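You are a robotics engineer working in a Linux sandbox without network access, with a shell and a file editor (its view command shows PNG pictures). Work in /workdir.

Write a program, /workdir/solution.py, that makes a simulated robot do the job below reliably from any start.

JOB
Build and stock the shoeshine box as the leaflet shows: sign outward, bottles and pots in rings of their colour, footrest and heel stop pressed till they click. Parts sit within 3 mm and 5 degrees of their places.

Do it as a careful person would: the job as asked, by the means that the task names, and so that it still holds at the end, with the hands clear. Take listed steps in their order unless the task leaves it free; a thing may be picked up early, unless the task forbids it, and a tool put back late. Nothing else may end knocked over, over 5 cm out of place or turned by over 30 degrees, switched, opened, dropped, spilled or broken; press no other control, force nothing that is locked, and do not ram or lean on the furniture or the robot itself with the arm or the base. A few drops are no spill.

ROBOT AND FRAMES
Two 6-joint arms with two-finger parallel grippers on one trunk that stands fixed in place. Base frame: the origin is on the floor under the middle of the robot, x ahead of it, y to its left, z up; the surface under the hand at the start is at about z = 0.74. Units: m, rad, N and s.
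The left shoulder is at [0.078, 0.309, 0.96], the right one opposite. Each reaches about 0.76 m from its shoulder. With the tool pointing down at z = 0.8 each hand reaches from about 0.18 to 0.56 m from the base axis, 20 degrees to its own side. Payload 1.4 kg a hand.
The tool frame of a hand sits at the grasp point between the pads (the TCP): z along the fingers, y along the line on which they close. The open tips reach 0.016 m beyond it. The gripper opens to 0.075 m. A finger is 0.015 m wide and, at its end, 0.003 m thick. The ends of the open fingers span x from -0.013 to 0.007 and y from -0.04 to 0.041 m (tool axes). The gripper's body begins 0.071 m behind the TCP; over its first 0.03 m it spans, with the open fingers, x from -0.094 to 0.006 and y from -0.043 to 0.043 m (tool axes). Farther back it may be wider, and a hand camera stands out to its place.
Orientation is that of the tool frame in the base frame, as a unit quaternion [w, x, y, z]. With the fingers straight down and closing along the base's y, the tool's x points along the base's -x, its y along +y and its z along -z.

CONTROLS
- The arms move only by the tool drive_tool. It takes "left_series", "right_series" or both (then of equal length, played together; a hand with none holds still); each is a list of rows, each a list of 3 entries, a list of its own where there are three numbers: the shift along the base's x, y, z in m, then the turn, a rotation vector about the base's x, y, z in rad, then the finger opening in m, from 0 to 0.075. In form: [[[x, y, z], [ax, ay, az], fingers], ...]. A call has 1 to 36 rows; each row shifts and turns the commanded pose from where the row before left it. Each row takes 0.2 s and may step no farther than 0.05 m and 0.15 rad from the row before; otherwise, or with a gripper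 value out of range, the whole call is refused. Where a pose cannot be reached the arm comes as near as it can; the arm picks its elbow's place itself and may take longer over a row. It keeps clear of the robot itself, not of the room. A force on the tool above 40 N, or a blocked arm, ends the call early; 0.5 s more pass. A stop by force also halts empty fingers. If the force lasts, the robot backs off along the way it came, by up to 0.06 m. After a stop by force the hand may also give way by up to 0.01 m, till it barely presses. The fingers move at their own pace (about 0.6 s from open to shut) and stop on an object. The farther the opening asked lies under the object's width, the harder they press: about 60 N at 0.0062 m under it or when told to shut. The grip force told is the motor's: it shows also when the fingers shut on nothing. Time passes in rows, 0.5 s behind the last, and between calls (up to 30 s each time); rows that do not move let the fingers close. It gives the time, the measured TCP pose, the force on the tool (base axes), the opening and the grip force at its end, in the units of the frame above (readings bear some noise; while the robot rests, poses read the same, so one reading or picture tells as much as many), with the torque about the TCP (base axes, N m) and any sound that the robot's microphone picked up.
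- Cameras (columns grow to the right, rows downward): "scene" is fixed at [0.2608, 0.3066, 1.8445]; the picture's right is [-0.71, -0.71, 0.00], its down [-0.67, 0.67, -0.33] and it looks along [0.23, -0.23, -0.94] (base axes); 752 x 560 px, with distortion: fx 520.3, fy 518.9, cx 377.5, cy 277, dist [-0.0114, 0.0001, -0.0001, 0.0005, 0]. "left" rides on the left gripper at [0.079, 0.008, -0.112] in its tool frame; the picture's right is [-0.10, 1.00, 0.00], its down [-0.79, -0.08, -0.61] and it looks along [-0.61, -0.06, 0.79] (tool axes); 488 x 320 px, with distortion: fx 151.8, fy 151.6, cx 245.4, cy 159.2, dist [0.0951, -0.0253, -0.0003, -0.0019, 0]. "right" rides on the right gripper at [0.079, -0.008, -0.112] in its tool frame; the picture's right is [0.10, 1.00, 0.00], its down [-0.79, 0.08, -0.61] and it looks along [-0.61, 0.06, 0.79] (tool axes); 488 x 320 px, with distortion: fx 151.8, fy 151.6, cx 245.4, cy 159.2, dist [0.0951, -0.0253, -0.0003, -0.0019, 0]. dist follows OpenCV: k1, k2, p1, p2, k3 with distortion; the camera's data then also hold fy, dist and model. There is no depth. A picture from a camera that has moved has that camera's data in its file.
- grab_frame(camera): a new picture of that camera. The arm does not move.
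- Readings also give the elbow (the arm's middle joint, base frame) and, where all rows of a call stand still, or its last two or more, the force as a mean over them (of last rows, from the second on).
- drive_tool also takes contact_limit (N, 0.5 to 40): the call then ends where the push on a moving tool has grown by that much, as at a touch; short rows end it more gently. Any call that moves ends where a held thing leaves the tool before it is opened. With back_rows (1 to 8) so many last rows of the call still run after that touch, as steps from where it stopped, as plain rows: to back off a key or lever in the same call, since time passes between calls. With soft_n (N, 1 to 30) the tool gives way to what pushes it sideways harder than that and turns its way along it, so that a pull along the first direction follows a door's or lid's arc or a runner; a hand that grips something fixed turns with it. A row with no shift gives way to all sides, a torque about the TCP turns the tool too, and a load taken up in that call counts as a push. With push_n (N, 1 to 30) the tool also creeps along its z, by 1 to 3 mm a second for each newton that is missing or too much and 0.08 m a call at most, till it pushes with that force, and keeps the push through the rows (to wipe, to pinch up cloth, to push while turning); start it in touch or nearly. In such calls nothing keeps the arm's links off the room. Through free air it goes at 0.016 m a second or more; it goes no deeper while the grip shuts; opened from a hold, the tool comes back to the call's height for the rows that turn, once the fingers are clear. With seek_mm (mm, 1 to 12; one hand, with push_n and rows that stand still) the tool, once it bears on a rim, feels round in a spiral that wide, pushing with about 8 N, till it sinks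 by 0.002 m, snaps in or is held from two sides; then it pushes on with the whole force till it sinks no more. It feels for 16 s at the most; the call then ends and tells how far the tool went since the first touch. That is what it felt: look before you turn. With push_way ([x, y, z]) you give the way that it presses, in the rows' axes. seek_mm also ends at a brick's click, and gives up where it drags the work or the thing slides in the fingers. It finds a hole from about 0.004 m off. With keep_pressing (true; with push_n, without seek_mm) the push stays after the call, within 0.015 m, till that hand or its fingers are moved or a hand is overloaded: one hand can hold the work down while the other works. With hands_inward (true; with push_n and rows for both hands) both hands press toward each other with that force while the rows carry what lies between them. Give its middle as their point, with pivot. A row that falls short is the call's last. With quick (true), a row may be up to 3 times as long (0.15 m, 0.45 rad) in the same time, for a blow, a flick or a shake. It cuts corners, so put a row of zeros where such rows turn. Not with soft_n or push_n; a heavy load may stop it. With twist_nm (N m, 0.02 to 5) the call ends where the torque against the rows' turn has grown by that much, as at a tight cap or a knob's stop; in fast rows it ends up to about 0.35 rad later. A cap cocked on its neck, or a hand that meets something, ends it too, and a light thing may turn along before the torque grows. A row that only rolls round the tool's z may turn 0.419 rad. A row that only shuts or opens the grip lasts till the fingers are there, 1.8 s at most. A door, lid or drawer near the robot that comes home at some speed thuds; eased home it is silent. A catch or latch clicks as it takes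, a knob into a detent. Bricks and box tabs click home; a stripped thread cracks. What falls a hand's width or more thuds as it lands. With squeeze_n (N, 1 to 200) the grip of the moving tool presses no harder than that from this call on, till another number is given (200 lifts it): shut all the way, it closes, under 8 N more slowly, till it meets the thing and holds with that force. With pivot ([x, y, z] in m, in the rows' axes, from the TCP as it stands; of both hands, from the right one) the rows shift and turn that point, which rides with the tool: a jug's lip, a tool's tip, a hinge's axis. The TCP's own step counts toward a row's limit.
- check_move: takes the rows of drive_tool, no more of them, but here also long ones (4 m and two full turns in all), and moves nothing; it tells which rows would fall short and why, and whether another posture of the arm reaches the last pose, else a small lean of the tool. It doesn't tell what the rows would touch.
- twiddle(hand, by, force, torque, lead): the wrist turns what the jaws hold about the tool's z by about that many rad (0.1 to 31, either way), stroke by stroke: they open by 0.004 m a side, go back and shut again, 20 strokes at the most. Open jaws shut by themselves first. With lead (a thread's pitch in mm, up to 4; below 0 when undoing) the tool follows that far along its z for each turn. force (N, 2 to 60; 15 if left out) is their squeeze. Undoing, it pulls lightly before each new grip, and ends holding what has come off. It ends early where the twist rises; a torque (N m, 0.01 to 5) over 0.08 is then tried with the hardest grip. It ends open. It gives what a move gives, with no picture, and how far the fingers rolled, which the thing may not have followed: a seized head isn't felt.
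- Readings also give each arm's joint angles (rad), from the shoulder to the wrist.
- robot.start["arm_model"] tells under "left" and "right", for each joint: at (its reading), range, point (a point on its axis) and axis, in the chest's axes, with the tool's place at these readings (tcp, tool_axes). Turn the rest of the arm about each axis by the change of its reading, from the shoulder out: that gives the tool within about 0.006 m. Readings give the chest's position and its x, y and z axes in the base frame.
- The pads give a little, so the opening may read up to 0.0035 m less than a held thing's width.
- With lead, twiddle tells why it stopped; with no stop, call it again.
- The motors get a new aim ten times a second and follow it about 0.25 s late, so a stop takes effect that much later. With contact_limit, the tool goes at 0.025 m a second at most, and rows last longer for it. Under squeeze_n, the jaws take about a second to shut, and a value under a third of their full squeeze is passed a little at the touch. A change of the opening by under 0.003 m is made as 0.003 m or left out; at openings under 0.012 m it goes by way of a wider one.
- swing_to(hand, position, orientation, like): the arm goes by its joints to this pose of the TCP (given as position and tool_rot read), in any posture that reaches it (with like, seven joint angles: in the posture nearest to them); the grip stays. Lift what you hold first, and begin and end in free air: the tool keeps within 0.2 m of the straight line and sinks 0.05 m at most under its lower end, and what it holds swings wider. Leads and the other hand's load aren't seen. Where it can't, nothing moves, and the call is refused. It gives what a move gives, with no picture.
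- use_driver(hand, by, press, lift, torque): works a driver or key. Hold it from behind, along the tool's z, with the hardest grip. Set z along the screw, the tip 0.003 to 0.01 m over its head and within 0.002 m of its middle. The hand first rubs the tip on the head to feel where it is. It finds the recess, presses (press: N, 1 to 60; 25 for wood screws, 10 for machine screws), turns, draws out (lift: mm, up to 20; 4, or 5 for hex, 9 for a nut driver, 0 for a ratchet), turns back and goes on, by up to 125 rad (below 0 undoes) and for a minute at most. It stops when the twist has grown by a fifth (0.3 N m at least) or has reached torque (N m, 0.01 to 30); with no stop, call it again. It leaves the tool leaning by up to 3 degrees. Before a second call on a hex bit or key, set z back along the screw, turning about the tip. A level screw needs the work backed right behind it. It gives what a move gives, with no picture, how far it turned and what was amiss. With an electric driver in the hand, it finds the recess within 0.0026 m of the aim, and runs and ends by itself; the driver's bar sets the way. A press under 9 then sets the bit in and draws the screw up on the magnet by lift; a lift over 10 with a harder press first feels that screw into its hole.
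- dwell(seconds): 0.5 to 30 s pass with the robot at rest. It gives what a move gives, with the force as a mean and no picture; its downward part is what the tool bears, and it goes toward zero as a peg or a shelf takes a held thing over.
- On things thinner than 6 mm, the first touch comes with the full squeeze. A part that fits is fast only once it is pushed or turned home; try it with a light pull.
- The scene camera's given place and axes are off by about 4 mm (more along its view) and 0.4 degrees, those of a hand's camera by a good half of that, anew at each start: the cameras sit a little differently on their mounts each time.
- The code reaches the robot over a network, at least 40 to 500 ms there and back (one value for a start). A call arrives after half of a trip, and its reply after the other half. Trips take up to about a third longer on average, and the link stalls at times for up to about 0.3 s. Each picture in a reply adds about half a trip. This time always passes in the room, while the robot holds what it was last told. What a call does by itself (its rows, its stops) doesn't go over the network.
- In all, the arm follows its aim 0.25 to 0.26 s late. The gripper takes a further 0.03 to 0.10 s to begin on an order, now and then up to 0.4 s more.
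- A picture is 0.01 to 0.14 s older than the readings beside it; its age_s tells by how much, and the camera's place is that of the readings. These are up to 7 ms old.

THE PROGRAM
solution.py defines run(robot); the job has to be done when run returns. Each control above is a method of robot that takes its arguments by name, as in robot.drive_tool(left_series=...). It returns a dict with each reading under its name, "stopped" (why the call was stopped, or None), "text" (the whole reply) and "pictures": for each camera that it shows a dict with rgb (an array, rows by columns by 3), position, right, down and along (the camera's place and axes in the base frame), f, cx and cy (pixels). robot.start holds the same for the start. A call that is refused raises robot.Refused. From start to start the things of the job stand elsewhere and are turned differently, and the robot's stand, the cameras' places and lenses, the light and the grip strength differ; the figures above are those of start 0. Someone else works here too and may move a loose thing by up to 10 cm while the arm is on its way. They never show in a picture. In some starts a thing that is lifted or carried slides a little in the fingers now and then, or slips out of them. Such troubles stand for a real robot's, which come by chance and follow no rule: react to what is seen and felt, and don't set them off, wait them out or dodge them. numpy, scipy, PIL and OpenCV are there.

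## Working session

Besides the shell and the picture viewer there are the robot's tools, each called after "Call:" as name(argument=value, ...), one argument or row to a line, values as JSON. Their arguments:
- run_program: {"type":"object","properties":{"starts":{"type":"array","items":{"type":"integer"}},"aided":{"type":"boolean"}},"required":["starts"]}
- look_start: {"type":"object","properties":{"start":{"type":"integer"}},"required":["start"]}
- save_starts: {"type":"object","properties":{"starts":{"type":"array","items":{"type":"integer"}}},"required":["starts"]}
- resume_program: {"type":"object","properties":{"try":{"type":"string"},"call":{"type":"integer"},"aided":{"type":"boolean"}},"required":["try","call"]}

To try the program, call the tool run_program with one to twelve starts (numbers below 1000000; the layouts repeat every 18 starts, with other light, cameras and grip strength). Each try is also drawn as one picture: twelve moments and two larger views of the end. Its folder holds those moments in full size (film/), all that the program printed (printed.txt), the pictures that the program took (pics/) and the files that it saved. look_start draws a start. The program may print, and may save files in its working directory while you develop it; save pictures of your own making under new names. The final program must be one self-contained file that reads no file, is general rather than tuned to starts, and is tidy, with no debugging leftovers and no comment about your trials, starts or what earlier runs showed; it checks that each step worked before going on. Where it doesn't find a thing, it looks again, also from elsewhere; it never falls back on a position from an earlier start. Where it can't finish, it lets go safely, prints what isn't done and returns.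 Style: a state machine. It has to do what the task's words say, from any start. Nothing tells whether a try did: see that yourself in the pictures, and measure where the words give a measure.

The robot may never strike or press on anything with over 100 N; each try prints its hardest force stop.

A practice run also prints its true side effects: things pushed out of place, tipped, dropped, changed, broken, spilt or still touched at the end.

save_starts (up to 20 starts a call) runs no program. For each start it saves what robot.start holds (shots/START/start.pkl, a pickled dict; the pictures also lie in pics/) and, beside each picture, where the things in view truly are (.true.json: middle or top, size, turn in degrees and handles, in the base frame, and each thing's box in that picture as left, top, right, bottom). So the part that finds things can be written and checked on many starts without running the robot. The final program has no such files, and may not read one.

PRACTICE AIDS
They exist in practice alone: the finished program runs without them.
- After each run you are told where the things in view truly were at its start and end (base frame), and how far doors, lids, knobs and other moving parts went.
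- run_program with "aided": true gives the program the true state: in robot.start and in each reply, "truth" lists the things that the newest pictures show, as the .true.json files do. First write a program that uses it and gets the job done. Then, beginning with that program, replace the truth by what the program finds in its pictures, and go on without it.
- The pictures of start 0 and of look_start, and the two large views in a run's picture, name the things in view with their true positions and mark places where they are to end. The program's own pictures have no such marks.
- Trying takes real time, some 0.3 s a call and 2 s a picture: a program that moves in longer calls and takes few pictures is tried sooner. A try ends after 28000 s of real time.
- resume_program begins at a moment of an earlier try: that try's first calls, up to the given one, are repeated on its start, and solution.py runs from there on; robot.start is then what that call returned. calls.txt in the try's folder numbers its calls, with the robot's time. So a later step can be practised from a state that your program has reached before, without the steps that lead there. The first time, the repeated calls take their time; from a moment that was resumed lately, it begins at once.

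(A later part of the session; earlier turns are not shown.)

```bash
cd /workdir && ls && cat build.sh && wc -l src/* dev/* && cat src/10_geometry.py src/20_shapes.py
```

```text
build.sh
dev
lt.py
mont.py
pics
runs
shots
solution.py
src
start0
v
#!/bin/bash
# usage: build.sh [dev tail files]   (no argument: the final program, lines marked #DEV stripped)
cd /workdir
(cat src/*.py; echo "def trace(*a): pass") > dev/sol.py
if [ -n "$1" ]; then cat src/*.py "$@" > solution.py; else cat src/*.py | grep -v '#DEV' > solution.py; fi
     148 src/10_geometry.py
     272 src/20_shapes.py
     335 src/30_vision.py
     106 src/40_belief.py
     344 src/50_arm.py
     122 src/55_kinds.py
     337 src/60_world.py
     151 src/70_planner.py
     149 src/80_pilot.py
     308 src/90_job.py
      12 dev/a1.py
      25 dev/a2.py
       8 dev/a3.py
      25 dev/a4.py
      38 dev/a5.py
      27 dev/c0.py
   12910 dev/cal.pkl
      26 dev/col.py
      58 dev/dims.py
      22 dev/e2.py
      16 dev/e3.py
      33 dev/e4.py
      34 dev/e5.py
      17 dev/e6.py
      18 dev/e7.py
      54 dev/f0.py
      14 dev/g1.py
      23 dev/g2.py
    1173 dev/ik.pkl
      49 dev/k0.py
       1 dev/lim.py
      31 dev/p1.py
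       6 dev/p2.py
      56 dev/rec.py
    2273 dev/sol.py
      19 dev/t1.py
      14 dev/t2.py
       8 dev/t3.py
      17 dev/t4.py
      15 dev/t5.py
      33 dev/t6.py
       7 dev/t7.py
      76 dev/u.py
       7 dev/w1.py
      22 dev/w2.py
       7 dev/w3.py
      32 dev/w4.py
      14 dev/w5.py
       7 dev/w6.py
   19499 total
"""Builds and stocks the shoeshine box.

Models of the parts are fitted to the pictures.  A Kalman filter holds the places of the
parts together with the errors of the arms and cameras, a planner picks grasps that reach
and keep clear, and a state machine takes the parts through the leaflet's steps.
"""
import collections
import dataclasses
import enum
import functools
import itertools

import cv2
import numpy as np
from scipy.linalg import block_diag
from scipy.ndimage import maximum_filter1d
from scipy.spatial import ConvexHull, KDTree
from scipy.spatial.transform import Rotation

MM = 0.001
DEG = np.pi / 180
TABLE_Z = 0.74
EX, EY, EZ = np.eye(3)


# ---------------------------------------------------------------------------- geometry

def rot(vector):
    return Rotation.from_rotvec(vector).as_matrix()


def rotvec(matrix):
    return Rotation.from_matrix(matrix).as_rotvec()


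def pose(place=(0, 0, 0), turn=np.eye(3)):
    result = np.eye(4)
    result[:3, :3], result[:3, 3] = turn, place
    return result


def turned(axis, angle):
    return pose(turn=rot(axis * angle))


def shifted(poses, shift):
    result = np.array(poses)
    result[..., :3, 3] += shift
    return result


def nudged(start, twist):
    """The pose shifted by twist[:3] and turned about its own origin by twist[3:]."""
    return pose(start[:3, 3] + twist[:3], rot(twist[3:]) @ start[:3, :3])


def twist_between(start, end):
    return np.r_[end[:3, 3] - start[:3, 3], rotvec(end[:3, :3] @ start[:3, :3].T)]


def inverse(transform):
    return np.linalg.inv(transform)


def apply(poses, points):
    return points @ np.swapaxes(poses[..., :3, :3], -1, -2) + poses[..., None, :3, 3]


def norm(vectors):
    return np.linalg.norm(vectors, axis=-1)


def unit(vectors):
    return vectors / (norm(vectors)[..., None] + 1e-12)


def dot(a, b):
    return np.sum(a * b, axis=-1)


def camera_pose(picture):
    left, _, right = np.linalg.svd(np.c_[picture["right"], picture["down"], picture["along"]])
    return pose(picture["position"], left @ right)


def grid(*axes):
    return np.stack(np.meshgrid(*axes, indexing="ij"), -1).reshape(-1, len(axes))


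def middles(length, step):
    count = max(1, int(round(length / step)))
    return (np.arange(count) + 0.5) / count


def compass(count, phase=0.0):
    angles = (np.arange(count) + phase) * 2 * np.pi / count
    return np.c_[np.cos(angles), np.sin(angles), np.zeros(count)]


def rectangle(half_x, half_y, x=0, y=0):
    return [(x - half_x, y - half_y), (x + half_x, y - half_y),
            (x + half_x, y + half_y), (x - half_x, y + half_y)]


class Solid:
    """A convex body."""

    def __init__(self, points):
        hull = ConvexHull(points)
        self.corners = hull.points[hull.vertices]
        self.triangles = hull.points[hull.simplices]
        self.planes = np.unique(hull.equations.round(6), axis=0)
        self.middle = (self.corners.min(axis=0) + self.corners.max(axis=0)) / 2
        self.radius = norm(self.corners - self.middle).max()

    def hides(self, eye, points, margin):
        """Tells for each point whether the line from the eye to it passes through the body."""
        outside = self.planes[:, :3] @ eye + self.planes[:, 3] - margin
        slope = (points - eye) @ self.planes[:, :3].T
        crossing = -outside / np.where(slope == 0, 1e-12, slope)
        enter = np.where(slope < 0, crossing, 0).max(axis=1)
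        leave = np.where(slope >= 0, crossing, 1).min(axis=1)
        return np.maximum(enter, 0) < np.minimum(leave, 1)

    def skin(self, step):
        """Points that cover the surface."""
        points = [self.corners]
        for a, b, c in self.triangles:
            count = int(max(norm(b - a), norm(c - a), norm(c - b)) / step * 2) + 2
            share = grid(*[np.linspace(0, 1, count)] * 2)
            points.append(a + share[share.sum(axis=1) <= 1.001] @ np.array([b - a, c - a]))
        points = np.vstack(points)
        _, first = np.unique(np.round(points / step), axis=0, return_index=True)
        return points[np.union1d(first, np.arange(len(self.corners)))]


def skin(solids, step):
    return np.vstack([solid.skin(step) for solid in solids])


def in_sight(eye, points, bodies, margin):
    """Which points are hidden by none of these (solids, pose) pairs."""
    seen = np.ones(len(points), bool)
    for solids, place in bodies:
        local = apply(inverse(place), np.vstack([eye, points]))
        for solid in solids:
            seen &= ~solid.hides(local[0], local[1:], margin)
    return seen


# ------------------------------------------------------------------------------ shapes

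# Colours as logarithms relative to the table top: brightness, red/green, blue/green,
# then their spread in brightness, saturation and hue.  Print also has many fine marks.
COLOURS = {
    "table": (-0.12, 0.00, 0.00, 0.14, 0.02, 0.02),
    "blue": (-0.56, -0.42, 0.46, 0.30, 0.19, 0.08),
    "walnut": (-0.53, 0.32, -0.25, 0.28, 0.08, 0.035),
    "birch": (0.15, 0.13, -0.24, 0.22, 0.06, 0.03),
    "oak": (-0.30, 0.21, -0.27, 0.24, 0.08, 0.025),
    "beech": (-0.03, 0.15, -0.26, 0.25, 0.06, 0.025),
    "teak": (-0.42, 0.28, -0.18, 0.24, 0.08, 0.03),
    "orange": (-0.25, 0.35, -0.31, 0.26, 0.08, 0.03),
    "brown": (-0.70, 0.42, -0.30, 0.25, 0.13, 0.04),
    "red": (-0.66, 0.92, -0.05, 0.26, 0.28, 0.06),
    "black": (-0.98, 0.02, 0.00, 0.28, 0.04, 0.04),
    "bristle": (-0.95, 0.12, -0.12, 0.28, 0.09, 0.05),
    "rubber": (-0.75, 0.18, -0.11, 0.20, 0.08, 0.04),
    "white": (0.25, 0.02, -0.01, 0.24, 0.03, 0.02),
    "label": (-0.14, 0.05, -0.09, 0.28, 0.04, 0.025),
    "sign": (-0.09, 0.04, -0.12, 0.28, 0.10, 0.04),
    "steel": (-0.36, 0.12, -0.08, 0.30, 0.14, 0.04),
    "print": (0.20, 0.03, -0.06, 0.15, 0.035, 0.02),
}
COLOUR_NAMES = list(COLOURS)
TABLE, PRINT = COLOUR_NAMES.index("table"), COLOUR_NAMES.index("print")
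ANY_COLOUR = 15

EDGE = np.dtype([("point", float, 3), ("along", float, 3), ("normals", float, (2, 3)),
                 ("inward", float, 3), ("colours", int, 2), ("rounding", float),
                 ("sharp", bool)])
PATCH = np.dtype([("point", float, 3), ("normal", float, 3), ("colour", int), ("area", float)])


class Shape:
    """Convex solids with sampled edges and coloured patches.  Measures are given in mm."""

    def __init__(self, colour, step=3.0, patch=4.0):
        self.colour = COLOUR_NAMES.index(colour)
        self.step, self.patch = step, patch
        self.solids = []
        self.edges = np.zeros(0, EDGE)
        self.patches = np.zeros(0, PATCH)

    def corners(self):
        return np.vstack([solid.corners for solid in self.solids])

    def middle(self):
        return (self.corners.min(axis=0) + self.corners.max(axis=0)) / 2

    def radius(self):
        return norm(self.corners - self.middle).max()

    def skin(self):
        return skin(self.solids, 12 * MM)

    def _index(self, colour):
        return self.colour if colour is None else COLOUR_NAMES.index(colour)

    def _add_edges(self, points, along, normals, inward, colours, rounding=0.0, sharp=True):
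        """Edges between two faces; inward points into the first.  Colour -1 is any other."""
        new = np.zeros(len(points), EDGE)
        new["point"], new["along"], new["inward"] = points * MM, along, inward
        new["normals"][:, 0], new["normals"][:, 1] = normals
        new["colours"], new["rounding"], new["sharp"] = colours, rounding * MM, sharp
        self.edges = np.r_[self.edges, new]

    def _add_line(self, start, end, *details):
        points = start + np.outer(middles(norm(end - start), self.step), end - start)
        self._add_edges(points, unit(end - start), *details)

    def _add_patches(self, points, normal, colour, area):
        new = np.zeros(len(points), PATCH)
        new["point"], new["normal"], new["colour"] = points * MM, normal, colour
        new["area"] = area / max(1, len(points))
        self.patches = np.r_[self.patches, new]

    def solid(self, points):
        self.solids.append(Solid(np.array(points, float) * MM))
        return self

    def prism(self, outline, low, high, colour=None, rounding=0.0, lids=(True, True)):
        """An upright prism over a convex outline that runs counterclockwise."""
        colour = self._index(colour)
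        flat = np.c_[outline, np.zeros(len(outline))]
        sides = np.roll(flat, -1, axis=0) - flat
        normals = unit(np.cross(sides, EZ))
        ends = list(itertools.compress(((low, -EZ), (high, EZ)), lids))
        for i, (corner, side, normal) in enumerate(zip(flat, sides, normals)):
            for z, up in ends:
                self._add_line(corner + z * EZ, corner + side + z * EZ,
                               (up, normal), -normal, colour, rounding)
            self._add_line(corner + low * EZ, corner + high * EZ, (normal, normals[i - 1]),
                           unit(side), colour, rounding, False)
            share = grid(middles(norm(side), self.patch), middles(high - low, self.patch))
            self._add_patches(corner + low * EZ + share @ [side, (high - low) * EZ],
                              normal, colour, norm(side) * (high - low))
        size = np.ptp(flat, axis=0)
        cells = flat.min(axis=0) + grid(*[middles(s, self.patch) for s in size]) * size
        inside = (dot(cells[:, None] - flat, normals) < 0).all(axis=1)
        for z, up in ends:
            self._add_patches(cells[inside] + z * EZ, up, colour,
                              size[0] * size[1] * inside.mean())
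        return self.solid(np.r_[flat + low * EZ, flat + high * EZ])

    def lathe(self, profile, x=0.0, lids=(True, True)):
        """A convex turned body; the profile lists (radius, height, colour from there up)."""
        centre = np.array([x, 0.0, 0.0])
        self.solid(np.vstack([centre + compass(16) * r + z * EZ for r, z, _ in profile]))
        rings = ([(0, *profile[0][1:])] * lids[0] + list(profile)
                 + [(0, *profile[-1][1:])] * lids[1])
        below = None
        for (r0, z0, colour), (r1, z1, _) in zip(rings, rings[1:]):
            colour, length = self._index(colour), np.hypot(r1 - r0, z1 - z0)
            flare, rise = (r1 - r0) / length, (z1 - z0) / length
            out = compass(48)
            facets = [compass(48, phase) * rise - flare * EZ for phase in (0.5, -0.5)]
            for s in middles(length, self.step) if z1 - z0 > 2 else ():
                self._add_edges(centre + out * (r0 + s * (r1 - r0)) + (z0 + s * (z1 - z0)) * EZ,
                                out * flare + rise * EZ, facets, np.cross(EZ, out), colour,
                                sharp=False)
            shares = middles(length, self.patch)
            for s in shares:
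                radius = r0 + s * (r1 - r0)
                out = compass(max(4, int(2 * np.pi * radius / self.patch)), s)
                self._add_patches(centre + out * radius + (z0 + s * (z1 - z0)) * EZ,
                                  out * rise - flare * EZ, colour,
                                  2 * np.pi * radius * length / len(shares))
            if below is not None:
                out = compass(max(12, int(3 * np.pi * r0 / self.step)))
                normals = (out * rise - flare * EZ, out * below[1] - below[0] * EZ)
                self._add_edges(centre + out * r0 + z0 * EZ, np.cross(EZ, out), normals,
                                out * flare + rise * EZ, (colour, below[2]),
                                sharp=colour != below[2] or dot(*normals)[0] < 0.5)
            below = (flare, rise, colour)
        return self

    def _paint(self, covered, z, colour):
        covered = covered & (abs(self.patches["point"][:, 2] - z * MM) < 1e-6)
        if colour is None:
            self.patches = self.patches[~covered]
            return self.colour, -1
        self.patches["colour"][covered] = self._index(colour)
        return self.colour, self._index(colour)

    def disc(self, x, y, z, radius, up=1):
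        """A hole or a ring on a level face."""
        centre = np.array([x, y, z], float)
        colours = self._paint(norm(self.patches["point"] / MM - centre) < radius + 1, z, None)
        out = compass(max(12, int(2 * np.pi * radius / self.step)))
        self._add_edges(centre + out * radius, np.cross(EZ, out), (up * EZ, up * EZ), out,
                        colours)
        return self

    def stripe(self, half_x, half_y, x, z, colour):
        """A rectangle of another colour on a level face."""
        offsets = abs(self.patches["point"][:, :2] / MM - (x, 0))
        colours = self._paint((offsets < (half_x, half_y)).all(axis=1), z, colour)
        corners = np.c_[rectangle(half_x, half_y, x), np.full(4, z)]
        for start, end in zip(corners, np.roll(corners, -1, axis=0)):
            self._add_line(start, end, (EZ, EZ), unit(np.cross(end - start, EZ)), colours)
        return self


BASE_TOP, POST_TOP, DECK_TOP, ROD_TOP, ROD_X = 11, 53, 61, 142, 85
POT_WELLS = {"red": (0, 44), "black": (-62, 44), "brown": (62, 44)}
BOTTLE_WELLS = {"brown": (-82, -46), "black": (-36, -46), "white": (10, -46)}
DAUBER_WELLS = [(54, -46), (92, -46)]
RECESS_DEPTH, HEEL_HOLE_X, PIN_LENGTH = 4, -40, 10
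RACK_SLOTS = {"sign panel": (0, -40, 4), "long panel": (0, 40, 4),
              "end panel 1": (-75, 0, 4), "end panel 2": (75, 0, 4)}


def frame_shape():
    shape = Shape("walnut", 4, 10).prism(rectangle(132, 84), 0, BASE_TOP, rounding=1)
    for x, y in itertools.product((-118, 118), (-70, 70)):
        shape.prism(rectangle(12, 12, x, y), BASE_TOP, POST_TOP, lids=(False, True))
    for x in (-ROD_X, ROD_X):
        shape.lathe([(4, BASE_TOP, "steel"), (4, ROD_TOP - 1.5, "steel"),
                     (2.5, ROD_TOP, "steel")], x, lids=(False, True))
    return shape


def panel_shape(name, shape=None, place=(0, 0, 0)):
    shape, (x, y, z) = shape or Shape("blue", 3, 7), place
    shape.prism(rectangle(65 if "end" in name else 113, 3, x, y), z, z + 42, "blue", rounding=1)
    if "sign" in name:
        offsets = abs(shape.patches["point"] / MM - (x, y - 3, z + 23))
        shape.patches["colour"][(offsets < (66, 1, 13)).all(axis=1)] = COLOUR_NAMES.index("sign")
    return shape


def rack_shape(panels=()):
    shape = Shape("oak", 4, 9).prism(rectangle(88, 55), 0, 4)
    for x, (y, half) in itertools.product((-75, 75), ((-48, 4), (-20, 16), (20, 16), (48, 4))):
        shape.prism(rectangle(10, half, x, y), 4, 18, lids=(False, True))
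    for name in panels:
        panel_shape(name, shape, RACK_SLOTS[name])
    return shape


def deck_shape():
    shape = Shape("birch", 4, 9).prism(rectangle(132, 84), 0, 8)
    for wells, radius in ((POT_WELLS.values(), 25.8), (BOTTLE_WELLS.values(), 20.8),
                          (DAUBER_WELLS, 13.3), ([(-ROD_X, 0), (ROD_X, 0)], 4.6)):
        for x, y in wells:
            shape.disc(x, y, 8, radius)
    return shape


def battens_shape():
    shape = Shape("oak", 4, 6)
    return shape.prism(rectangle(6, 60, -60), 0, 16).prism(rectangle(6, 60, 60), 0, 16)


def pot_shape(colour):
    return Shape(colour, 3, 5).lathe([(17.5, 0, None), (19.8, 2, None), (19.8, 10, "label"),
                                      (19.8, 40, None), (19.8, 72.5, None), (18.5, 74, None)])


def bottle_shape(colour):
    shape = Shape(colour, 3, 5)
    shape.lathe([(13, 0, None), (15, 2, None), (15, 17, "label"), (15, 44, None),
                 (15, 69, None), (11.3, 77, None)], lids=(True, False))
    return shape.lathe([(11.3, 77, None), (11.3, 94, None), (10.3, 95, None)], lids=(False, True))


def dauber_shape():
    shape = Shape("beech", 3, 4)
    shape.lathe([(10.5, 0, "bristle"), (12.4, 2, "bristle"), (12.4, 15, None),
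                 (12.4, 59, None), (7, 68, None)], lids=(True, False))
    return shape.lathe([(7, 68, None), (8, 88, None), (6, 96, None)], lids=(False, True))


def pillar_shape():
    shape = Shape("blue", 3, 4).lathe([(12, 0, None), (12, 70, None)])
    return shape.disc(0, 0, 70, 4.5).disc(0, 0, 0, 4.5, up=-1)


def brush_shape():
    shape = Shape("orange", 3, 5).prism(rectangle(50, 15.5), 15, 30, rounding=3.5)
    return shape.prism(rectangle(48, 13.5), 0, 15, "bristle", lids=(True, False))


def footrest_shape():
    side = [(-115, 12), (-98, 22), (50, 28), (95, 23), (118, 8)]
    outline = [(x, -y) for x, y in side] + side[::-1]
    shape = Shape("teak", 4, 5).prism(outline, 0, 18, rounding=2.5).disc(HEEL_HOLE_X, 0, 18, 4.2)
    for x in range(3, 88, 12):
        shape.stripe(3, 18, x, 18, "rubber")
    return shape


def heel_stop_shape():
    shape = Shape("black", 1.5, 3)
    shape.prism(rectangle(7, 20), PIN_LENGTH, PIN_LENGTH + 14, rounding=2.5)
    return shape.lathe([(2.5, 0, None), (4, 1.5, None), (4, PIN_LENGTH, None)],
                       lids=(True, False))


def block_shape():
    return Shape("oak", 3, 4).prism(rectangle(26, 20), 0, 14).disc(0, 0, 14, 4.5)


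def leaflet_shape():
    return Shape("print", 10, 16).prism(rectangle(210, 150, 0, 150), -2, 0)
```

```bash
cd /workdir && cat src/30_vision.py src/40_belief.py
```

```text
# ------------------------------------------------------------------------------ vision

def sample(image, pixels, mode=cv2.INTER_LINEAR):
    return cv2.remap(image, np.ascontiguousarray(pixels, np.float32), None, mode,
                     borderMode=cv2.BORDER_REPLICATE)


class Outline:
    """The edges of a shape that show from one eye point, in the shape's own frame."""

    def __init__(self, shape, eye):
        edges = shape.edges
        facing = dot(edges["normals"], (eye - edges["point"])[:, None]) > 0
        rim = facing[:, 0] != facing[:, 1]
        shows = rim | (facing[:, 0] & edges["sharp"])
        edges, rim, first = edges[shows], rim[shows], facing[shows, 0]
        sight = unit(eye - edges["point"])
        bisector = unit(edges["normals"].sum(axis=1))
        out = unit(np.cross(edges["along"], sight))
        out *= np.sign(dot(out, np.where(rim[:, None], bisector, -edges["inward"])))[:, None]
        inset = bisector / dot(bisector, edges["normals"][:, 0])[:, None]
        bulge = np.where(rim[:, None], out, bisector) - inset
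        self.point = edges["point"] + edges["rounding"][:, None] * bulge
        self.along, self.out, self.rim = edges["along"], out, rim
        self.inner = np.where(first, edges["colours"][:, 0], edges["colours"][:, 1])
        self.outer = np.where(rim, -1, edges["colours"][:, 1])

    def keep(self, chosen):
        for name, values in vars(self).items():
            setattr(self, name, values[chosen])


@dataclasses.dataclass(eq=False)
class Fit:
    """A pose found in a picture, what the picture tells of it, and how well it matches."""

    pose: np.ndarray
    information: np.ndarray
    pull: np.ndarray
    support: float
    fill: float
    spill: float
    shown: float
    moved: bool = False

    @property
    def merit(self):
        return (self.support + self.fill - 0.7 * self.spill) / 2

    @property
    def good(self):
        return self.support > 0.45 and self.fill > 0.35

    @property
    def sure(self):
        return self.support > 0.7 and self.fill > 0.5


class View:
    """One picture, with the means to compare shapes with it."""

    def __init__(self, picture, viewpoint, number):
        self.viewpoint, self.number = viewpoint, number
        self.rgb = picture["rgb"].astype(np.float32)
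        self.size = np.array(self.rgb.shape[1::-1])
        self.focal = np.array([picture["f"], picture.get("fy", picture["f"])])
        self.centre = np.array([picture["cx"], picture["cy"]])
        self.distortion = np.array(picture.get("dist", np.zeros(5)), float)
        self.widest = 1.1 * (self._rays(grid(*zip((0, 0), self.size)))[:, :2] ** 2).sum(1).max()
        self.features = None
        self.likeness = {}
        self.riders = []
        self.fits = {}

    @property
    def pose(self):
        return self.viewpoint.local

    @property
    def robot_bodies(self):
        return [(solids, self.pose @ local) for solids, local in self.riders]

    def _rays(self, pixels):
        ideal = ((np.array(pixels, float) - self.centre) / self.focal).reshape(-1, 1, 2)
        flat = cv2.undistortPoints(ideal, np.eye(3), self.distortion).reshape(-1, 2)
        return np.c_[flat, np.ones(len(flat))]

    def on_level(self, pixels, z):
        """Where the rays of these pixels come down on the level z."""
        rays = self._rays(pixels) @ self.pose[:3, :3].T
        return self.pose[:3, 3] + rays * (z - self.pose[2, 3]) / np.minimum(rays[:, 2:], -1e-3)

    def project(self, points):
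        x, y, depth = np.moveaxis((points - self.pose[:3, 3]) @ self.pose[:3, :3], -1, 0)
        x, y = x / np.maximum(depth, 1e-3), y / np.maximum(depth, 1e-3)
        square = x * x + y * y
        share = self.widest / np.maximum(square, self.widest)
        square = square * share
        k1, k2, p1, p2, k3 = self.distortion
        gain = 1 + square * (k1 + square * (k2 + square * k3)) + 2 * share * (p1 * y + p2 * x)
        return np.stack([(x * gain + p2 * square) * self.focal[0] + self.centre[0],
                         (y * gain + p1 * square) * self.focal[1] + self.centre[1]], -1)

    def contains(self, pixels, border=2):
        inside = (pixels >= border) & (pixels <= self.size - 1 - border)
        return inside[..., 0] & inside[..., 1]

    def at(self, image, pixels):
        index = np.clip(np.rint(pixels), 0, self.size - 1).astype(int)
        return image[index[..., 1], index[..., 0]]

    def pixel_size(self, point):
        return norm(point - self.pose[:3, 3]) / self.focal[0]

    def eye(self, place):
        return (self.pose[:3, 3] - place[:3, 3]) @ place[:3, :3]

    def cover(self, bodies, grow=0):
        """The mask of the pixels that these (solids, pose) pairs cover."""
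        mask = np.zeros(self.rgb.shape[:2], np.uint8)
        for solids, place in bodies:
            for solid in solids:
                corners = apply(place, np.r_[solid.corners, solid.triangles.mean(axis=1)])
                corners = corners[(corners - self.pose[:3, 3]) @ self.pose[:3, 2] > 0.01]
                if len(corners) > 2:
                    pixels = np.rint(self.project(corners)).astype(np.int32)
                    cv2.fillConvexPoly(mask, cv2.convexHull(pixels), 1)
        return cv2.dilate(mask, np.ones((2 * grow + 1,) * 2, np.uint8)) > 0

    def balance(self, bare_table, usual):
        """Takes colour cast and shading from the pixels that show the table top."""
        logs = np.log(cv2.GaussianBlur(self.rgb, (0, 0), 0.6) + 12)
        features = logs @ np.array([(1 / 3, 1, 0), (1 / 3, -1, -1), (1 / 3, 0, 1)], np.float32)
        greys = self.at(features, bare_table)
        grey = np.median(np.r_[greys, features[::99, 0]], axis=0) if usual is None else usual
        for width in (0.08, 0.05, 0.03, 0.03):
            alike = (norm((greys - grey)[:, 1:]) < width) & (greys[:, 0] > grey[0] - 0.5)
            grey = np.median(np.r_[greys[alike], [grey] * 10], axis=0)
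        coarse = grid(np.linspace(-1, 1, 24), np.linspace(-1, 1, 24))[:, ::-1]
        terms, everywhere = (np.c_[np.ones(len(at)), at, at ** 2, at.prod(axis=1)]
                             for at in (2 * bare_table[alike] / self.size - 1, coarse))
        shading, brighter = np.zeros(6), greys[alike, 0] - grey[0]
        for _ in range(4):
            weighted = terms.T / (1 + ((brighter - terms @ shading - 0.03) / 0.08) ** 2)
            shading = np.linalg.solve(weighted @ terms + 2 * np.eye(6), weighted @ brighter)
        features -= grey
        features[..., 0] -= cv2.resize(np.clip(everywhere @ shading, -0.35, 0.2).reshape(24, 24),
                                       tuple(self.size))
        self.features = cv2.split(features)
        return grey

    def _density(self, colour):
        bright, red, blue, *spreads = COLOURS[COLOUR_NAMES[colour]]
        hue = np.arctan2(blue, red)
        cos, sin = float(np.cos(hue)), float(np.sin(hue))
        redder, bluer = self.features[1] - red, self.features[2] - blue
        offsets = (self.features[0] - bright, redder * cos + bluer * sin,
                   bluer * cos - redder * sin)
        square = sum((offset / spread) ** 2 for offset, spread in zip(offsets, spreads))
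        return np.exp(-0.5 * np.minimum(square, 80)) / float(np.prod(spreads))

    def like(self, colour):
        """For each pixel, how much it looks like this colour, from 0 to 1."""
        if colour in self.likeness:
            return self.likeness[colour]
        own, rival = self._density(colour), self._density(PRINT if colour == TABLE else TABLE)
        result = own / (own + rival + ANY_COLOUR)
        if colour == PRINT:
            marks = cv2.morphologyEx(self.features[0], cv2.MORPH_BLACKHAT, np.ones((5, 5))) > 0.06
            result = np.minimum(1 - self.like(TABLE), 7 * cv2.GaussianBlur(marks * 1.0, (0, 0), 4))
        return self.likeness.setdefault(colour, result)

    def _like_at(self, colours, pixels):
        result = np.zeros(pixels.shape[:2], np.float32)
        for colour in np.unique(colours[colours >= 0]):
            result[colours == colour] = sample(self.like(colour), pixels[colours == colour])
        return result

    def hiders(self, shape, place, bodies):
        """Those solids of the bodies that may stand between the camera and the shape."""
        eye = self.pose[:3, 3]
        sight = apply(place, shape.middle)[0] - eye
        found = []
        for solids, body_pose in bodies:
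            centres = apply(body_pose, np.array([solid.middle for solid in solids])) - eye
            share = np.clip(centres @ sight / (sight @ sight), 0, 1)
            apart = norm(centres - np.outer(share, sight)) - share * shape.radius - 0.01
            near = [solid for solid, way in zip(solids, apart) if way < solid.radius]
            found += [(near, body_pose)] * bool(near)
        return found

    def shows(self, points, shape, place, others):
        """Which of the shape's points are in the picture and not hidden."""
        world = apply(place, points)
        seen = self.contains(self.project(world)) & (world[:, 2] > TABLE_Z - 0.01)
        world = world + 3 * MM * unit(self.pose[:3, 3] - world)
        return (seen & in_sight(self.pose[:3, 3], world, [(shape.solids, place)], -1.3 * MM)
                & in_sight(self.pose[:3, 3], world, others, 0.8 * MM))

    def _template(self, shape, place, others=None, most=130):
        """Points on the shape and just outside it, with their colours and weights."""
        eye = self.eye(place)
        patches = shape.patches
        weights = patches["area"] * dot(patches["normal"], unit(eye - patches["point"]))
        facing = weights > 0.15 * patches["area"]
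        patches, weights = patches[facing], weights[facing]
        outline = Outline(shape, eye)
        outline.keep(outline.outer < 0)
        halo = outline.point + outline.out * (2.2 * self.pixel_size(place[:3, 3]) + 0.5 * MM)
        if others is None:
            inner = np.unique((np.arange(most) * 0.618 % 1 * len(patches)).astype(int))
            outer = np.arange(0, len(halo), 1 + 2 * len(halo) // most)
            total = weights[inner].sum()
        else:
            inner = self.shows(patches["point"], shape, place, others)
            outer = self.shows(halo, shape, place, others)
            total = weights.sum()
        beyond = eye + 3 * (halo[outer] - eye)
        free = ~np.any([solid.hides(eye, beyond, 0) for solid in shape.solids], axis=0)
        free |= ~outline.rim[outer]
        return (apply(place, patches["point"][inner])[:, None], patches["colour"][inner],
                weights[inner] / total, apply(place, halo[outer][free])[:, None],
                outline.inner[outer][free])

    def match(self, shape, place, others):
        """How well the colours fit on the shape and around it, and how much of it shows."""
        inner, colours, weights, halo, halo_colours = self._template(shape, place, others)
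        if not len(inner):
            return 0.0, 0.0, 0.0
        fill = self._like_at(colours, self.project(inner))[:, 0] @ weights / weights.sum()
        spill = self._like_at(halo_colours, self.project(halo)).mean() if len(halo) else 0.0
        return fill, spill, weights.sum()

    def scan(self, shape, place, shifts, taken):
        """How well the shape fits after each shift.  Taken pixels count as undecided."""
        inner, colours, weights, halo, halo_colours = self._template(shape, place)
        values = []
        for points, names, undecided in ((inner, colours, 0.35), (halo, halo_colours, 0.15)):
            pixels = self.project(points + shifts)
            open_to_see = self.contains(pixels, 0) & ~self.at(taken, pixels)
            values.append(np.where(open_to_see, self._like_at(names, pixels), undecided))
        return weights @ values[0] - 0.7 * values[1].sum(axis=0) / max(1, len(halo))

    def _find_edges(self, outline, place, reach):
        """Looks across each model edge for the picture's edge with fitting colours."""
        pixels, ahead, beside = (self.project(apply(place, outline.point + 1e-4 * way))
                                 for way in (0, outline.along, outline.out))
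        across = unit(ahead - pixels)[:, ::-1] * (1, -1)
        across *= np.sign(dot(across, beside - pixels))[:, None]
        steps = np.arange(-reach - 2, reach + 2.01, 0.5)
        line = pixels[:, None] + across[:, None] * steps[:, None]
        values = sample(self.rgb, line, cv2.INTER_CUBIC)
        change = values[:, 4:-2] - values[:, 2:-4] + 0.5 * (values[:, 5:-1] - values[:, 1:-5])
        strength = norm(change)
        before, peak, after = strength[:, :-2], strength[:, 1:-1], strength[:, 2:]
        inner = self._like_at(outline.inner, line)
        outer = np.where(outline.outer[:, None] < 0, 1 - 0.7 * inner,
                         self._like_at(outline.outer, line))
        fitting = (0.15 + 0.85 * inner[:, :-8]) * (0.15 + 0.85 * outer[:, 8:])
        steps = steps[4:-4]
        quality = peak / (peak + 30) * fitting * ((peak >= before) & (peak > after) & (peak > 9))
        rows = np.arange(len(pixels))
        best = np.argmax(quality * np.exp(-0.5 * (steps / reach) ** 2), axis=1)
        a, b, c = before[rows, best], peak[rows, best], after[rows, best]
        offsets = steps[best] + np.clip(0.25 * (a - c) / np.minimum(a - 2 * b + c, -1e-6), -1, 1)
        return pixels + across * offsets[:, None], across, quality[rows, best]

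    def _fit(self, shape, start, others, expected, covariance, reaches):
        """Fits the shape's edges to the picture, given what is known of its pose."""
        place = start
        prior = np.linalg.inv(covariance)
        for reach in reaches:
            outline = Outline(shape, self.eye(place))
            outline.keep(self.shows(outline.point, shape, place, others))
            if len(outline.point) < 12:
                return None
            found, across, quality = self._find_edges(outline, place, reach)
            crease = outline.inner == outline.outer
            trust = np.minimum(1, quality / 0.3) * np.where(crease, 0.3, 1) / 0.6 ** 2
            for _ in range(3):
                points = apply(place, outline.point)
                pixels = self.project(points)
                miss = dot(found - pixels, across)
                slope = dot(self.project(points + 1e-5 * np.eye(3)[:, None]) - pixels,
                            across).T / 1e-5
                slope = np.c_[slope, np.cross(points - place[:3, 3], slope)]
                weights = trust / (1 + (miss / (0.4 * reach)) ** 2) ** 2
                information = slope.T @ (slope * weights[:, None])
                pull = slope.T @ (weights * miss) + information @ twist_between(expected, place)
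                place = nudged(expected, np.linalg.solve(information + prior, pull))
        good = ((abs(miss) < 0.8) & (quality > 0.06))[~crease]
        return Fit(place, information, pull, good.sum() / (len(good) + 3),
                   *self.match(shape, place, others))

    def examine(self, shape, expected, bodies, doubt, slack):
        """Fits a shape near where it is expected.  Gives None if too little of it shows."""
        if not self.contains(self.project(apply(expected, shape.patches["point"][::7]))).any():
            return None
        pixel = self.pixel_size(apply(expected, shape.middle)[0])
        others = self.hiders(shape, expected, self.robot_bodies + bodies)
        shown = self.match(shape, expected, others)[2]
        if shown < 0.2 or shown * (shape.radius / pixel) ** 2 < 30:
            return None
        unsure = np.sqrt(np.trace(doubt[:3, :3]))
        fits = [self._fit(shape, expected, others, expected, doubt + slack, (4, 3, 2, 1.5))]
        if fits[0] and (unsure > 3 * pixel or not fits[0].sure):
            start = climb([(self, self.cover(others))], shape, expected,
                          max(0.6 * unsure, 2 * pixel), 0.06, self.pose[:3, :3].T)[1]
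            reach = np.clip(round(0.2 * shape.radius / pixel), 4, 9)
            fits.append(self._fit(shape, start, others, expected, doubt + 4 * slack,
                                  (reach, reach, 4, 3, 2, 1.5)))
        return max(filter(None, fits), key=lambda fit: fit.merit + 0.04 * (fit is fits[0]),
                   default=None)


def best_place(sights, shape, starts, shifts):
    """The best score and pose among the shifted starts, over (view, taken pixels) pairs."""
    scores = np.mean([[view.scan(shape, start, shifts, taken) for start in starts]
                      for view, taken in sights], axis=0) - 0.01 * norm(shifts)
    start, shift = np.unravel_index(np.argmax(scores), scores.shape)
    return scores[start, shift], shifted(starts[start], shifts[shift])


def climb(sights, shape, place, step, angle, axes=np.eye(3)):
    """Improves a pose by shifts along the first two axes and turns about the third."""
    score = 0.0
    for scale in (1.0, 0.5, 0.25):
        middle = apply(place, shape.middle)[0]
        starts = [pose(middle) @ turned(axes[2], turn * scale) @ pose(-middle) @ place
                  for turn in dict.fromkeys([0, -angle, angle])]
        shifts = grid(*[np.arange(-3, 4) * step * scale] * 2) @ axes[:2]
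        score, place = best_place(sights, shape, starts, shifts)
    return score, place


# ------------------------------------------------------------------------------ belief

def spread(shift_mm, turn_deg):
    """The covariance of a pose with these standard deviations."""
    return np.diag(np.r_[np.broadcast_to(shift_mm, 3) * MM,
                         np.broadcast_to(turn_deg, 3) * DEG] ** 2)


def tolerances(shift_mm, turn_deg):
    """Weights that measure a shift and a turn in these units."""
    return np.sqrt(np.linalg.inv(spread(shift_mm, turn_deg)))


def both(turn):
    return block_diag(turn, turn)


class Belief:
    """One Kalman filter over the errors of all places, of the cameras and of the arms."""

    def __init__(self):
        self.covariance = np.zeros((0, 0))
        self.members = []

    def enrol(self, member, covariance):
        first = len(self.covariance)
        self.covariance = block_diag(self.covariance, covariance)
        self.members.append(member)
        return slice(first, len(self.covariance))

    def rows(self, member, block):
        result = np.zeros((len(block), len(self.covariance)))
        result[:, member.slot] = block
        return result

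    def doubt(self, jacobian):
        return jacobian @ self.covariance @ jacobian.T

    def update(self, jacobian, information, pull):
        cross = self.covariance @ jacobian.T
        gain = cross @ np.linalg.inv(np.eye(len(pull)) + information @ jacobian @ cross)
        self.covariance -= gain @ information @ cross.T
        self.covariance = (self.covariance + self.covariance.T) / 2
        step = gain @ pull
        for member in self.members:
            member.correct(step[member.slot])

    def rewrite(self, member, rows, noise):
        """Makes the member's errors a mix of all present errors, plus noise."""
        cross = rows @ self.covariance
        self.covariance[member.slot], self.covariance[:, member.slot] = cross, cross.T
        self.covariance[member.slot, member.slot] = cross @ rows.T + noise

    def loosen(self, member, noise, keep=1.0):
        self.rewrite(member, self.rows(member, np.eye(len(noise)) * keep), noise)


class Ground:
    """The base frame, as the root that things and cameras hang on."""

    pose = np.eye(4)

    def __init__(self, belief):
        self.belief = belief

    def jacobian(self, point):
        return np.zeros((6, len(self.belief.covariance)))


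class Node:
    """Something with an uncertain pose on its parent."""

    def __init__(self, parent, place, covariance):
        self.belief, self.parent = parent.belief, parent
        self.local = inverse(parent.pose) @ place
        self.slot = self.belief.enrol(self, covariance)

    @property
    def pose(self):
        return self.parent.pose @ self.local

    def correct(self, step):
        self.local = nudged(self.local, step)

    def jacobian(self, point):
        """How all errors shift a point that rides on the node, and how they turn the node."""
        own = both(self.parent.pose[:3, :3])
        own[:3, 3:] = np.cross(own[3:, 3:].T, point - self.pose[:3, 3]).T
        return self.parent.jacobian(point) + self.belief.rows(self, own)

    def against(self, other):
        """How all errors move the node as seen from the other one."""
        origin = self.pose[:3, 3]
        return self.jacobian(origin) - other.jacobian(origin)

    def attach(self, parent):
        """Hangs the node on another parent without moving it."""
        rows = both(parent.pose[:3, :3].T) @ self.against(parent)
        self.local, self.parent = inverse(parent.pose) @ self.pose, parent
        self.belief.rewrite(self, rows, np.zeros((6, 6)))

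    def reset(self, parent, place, covariance):
        self.local, self.parent = inverse(parent.pose) @ place, parent
        self.belief.loosen(self, covariance, keep=0.0)
```

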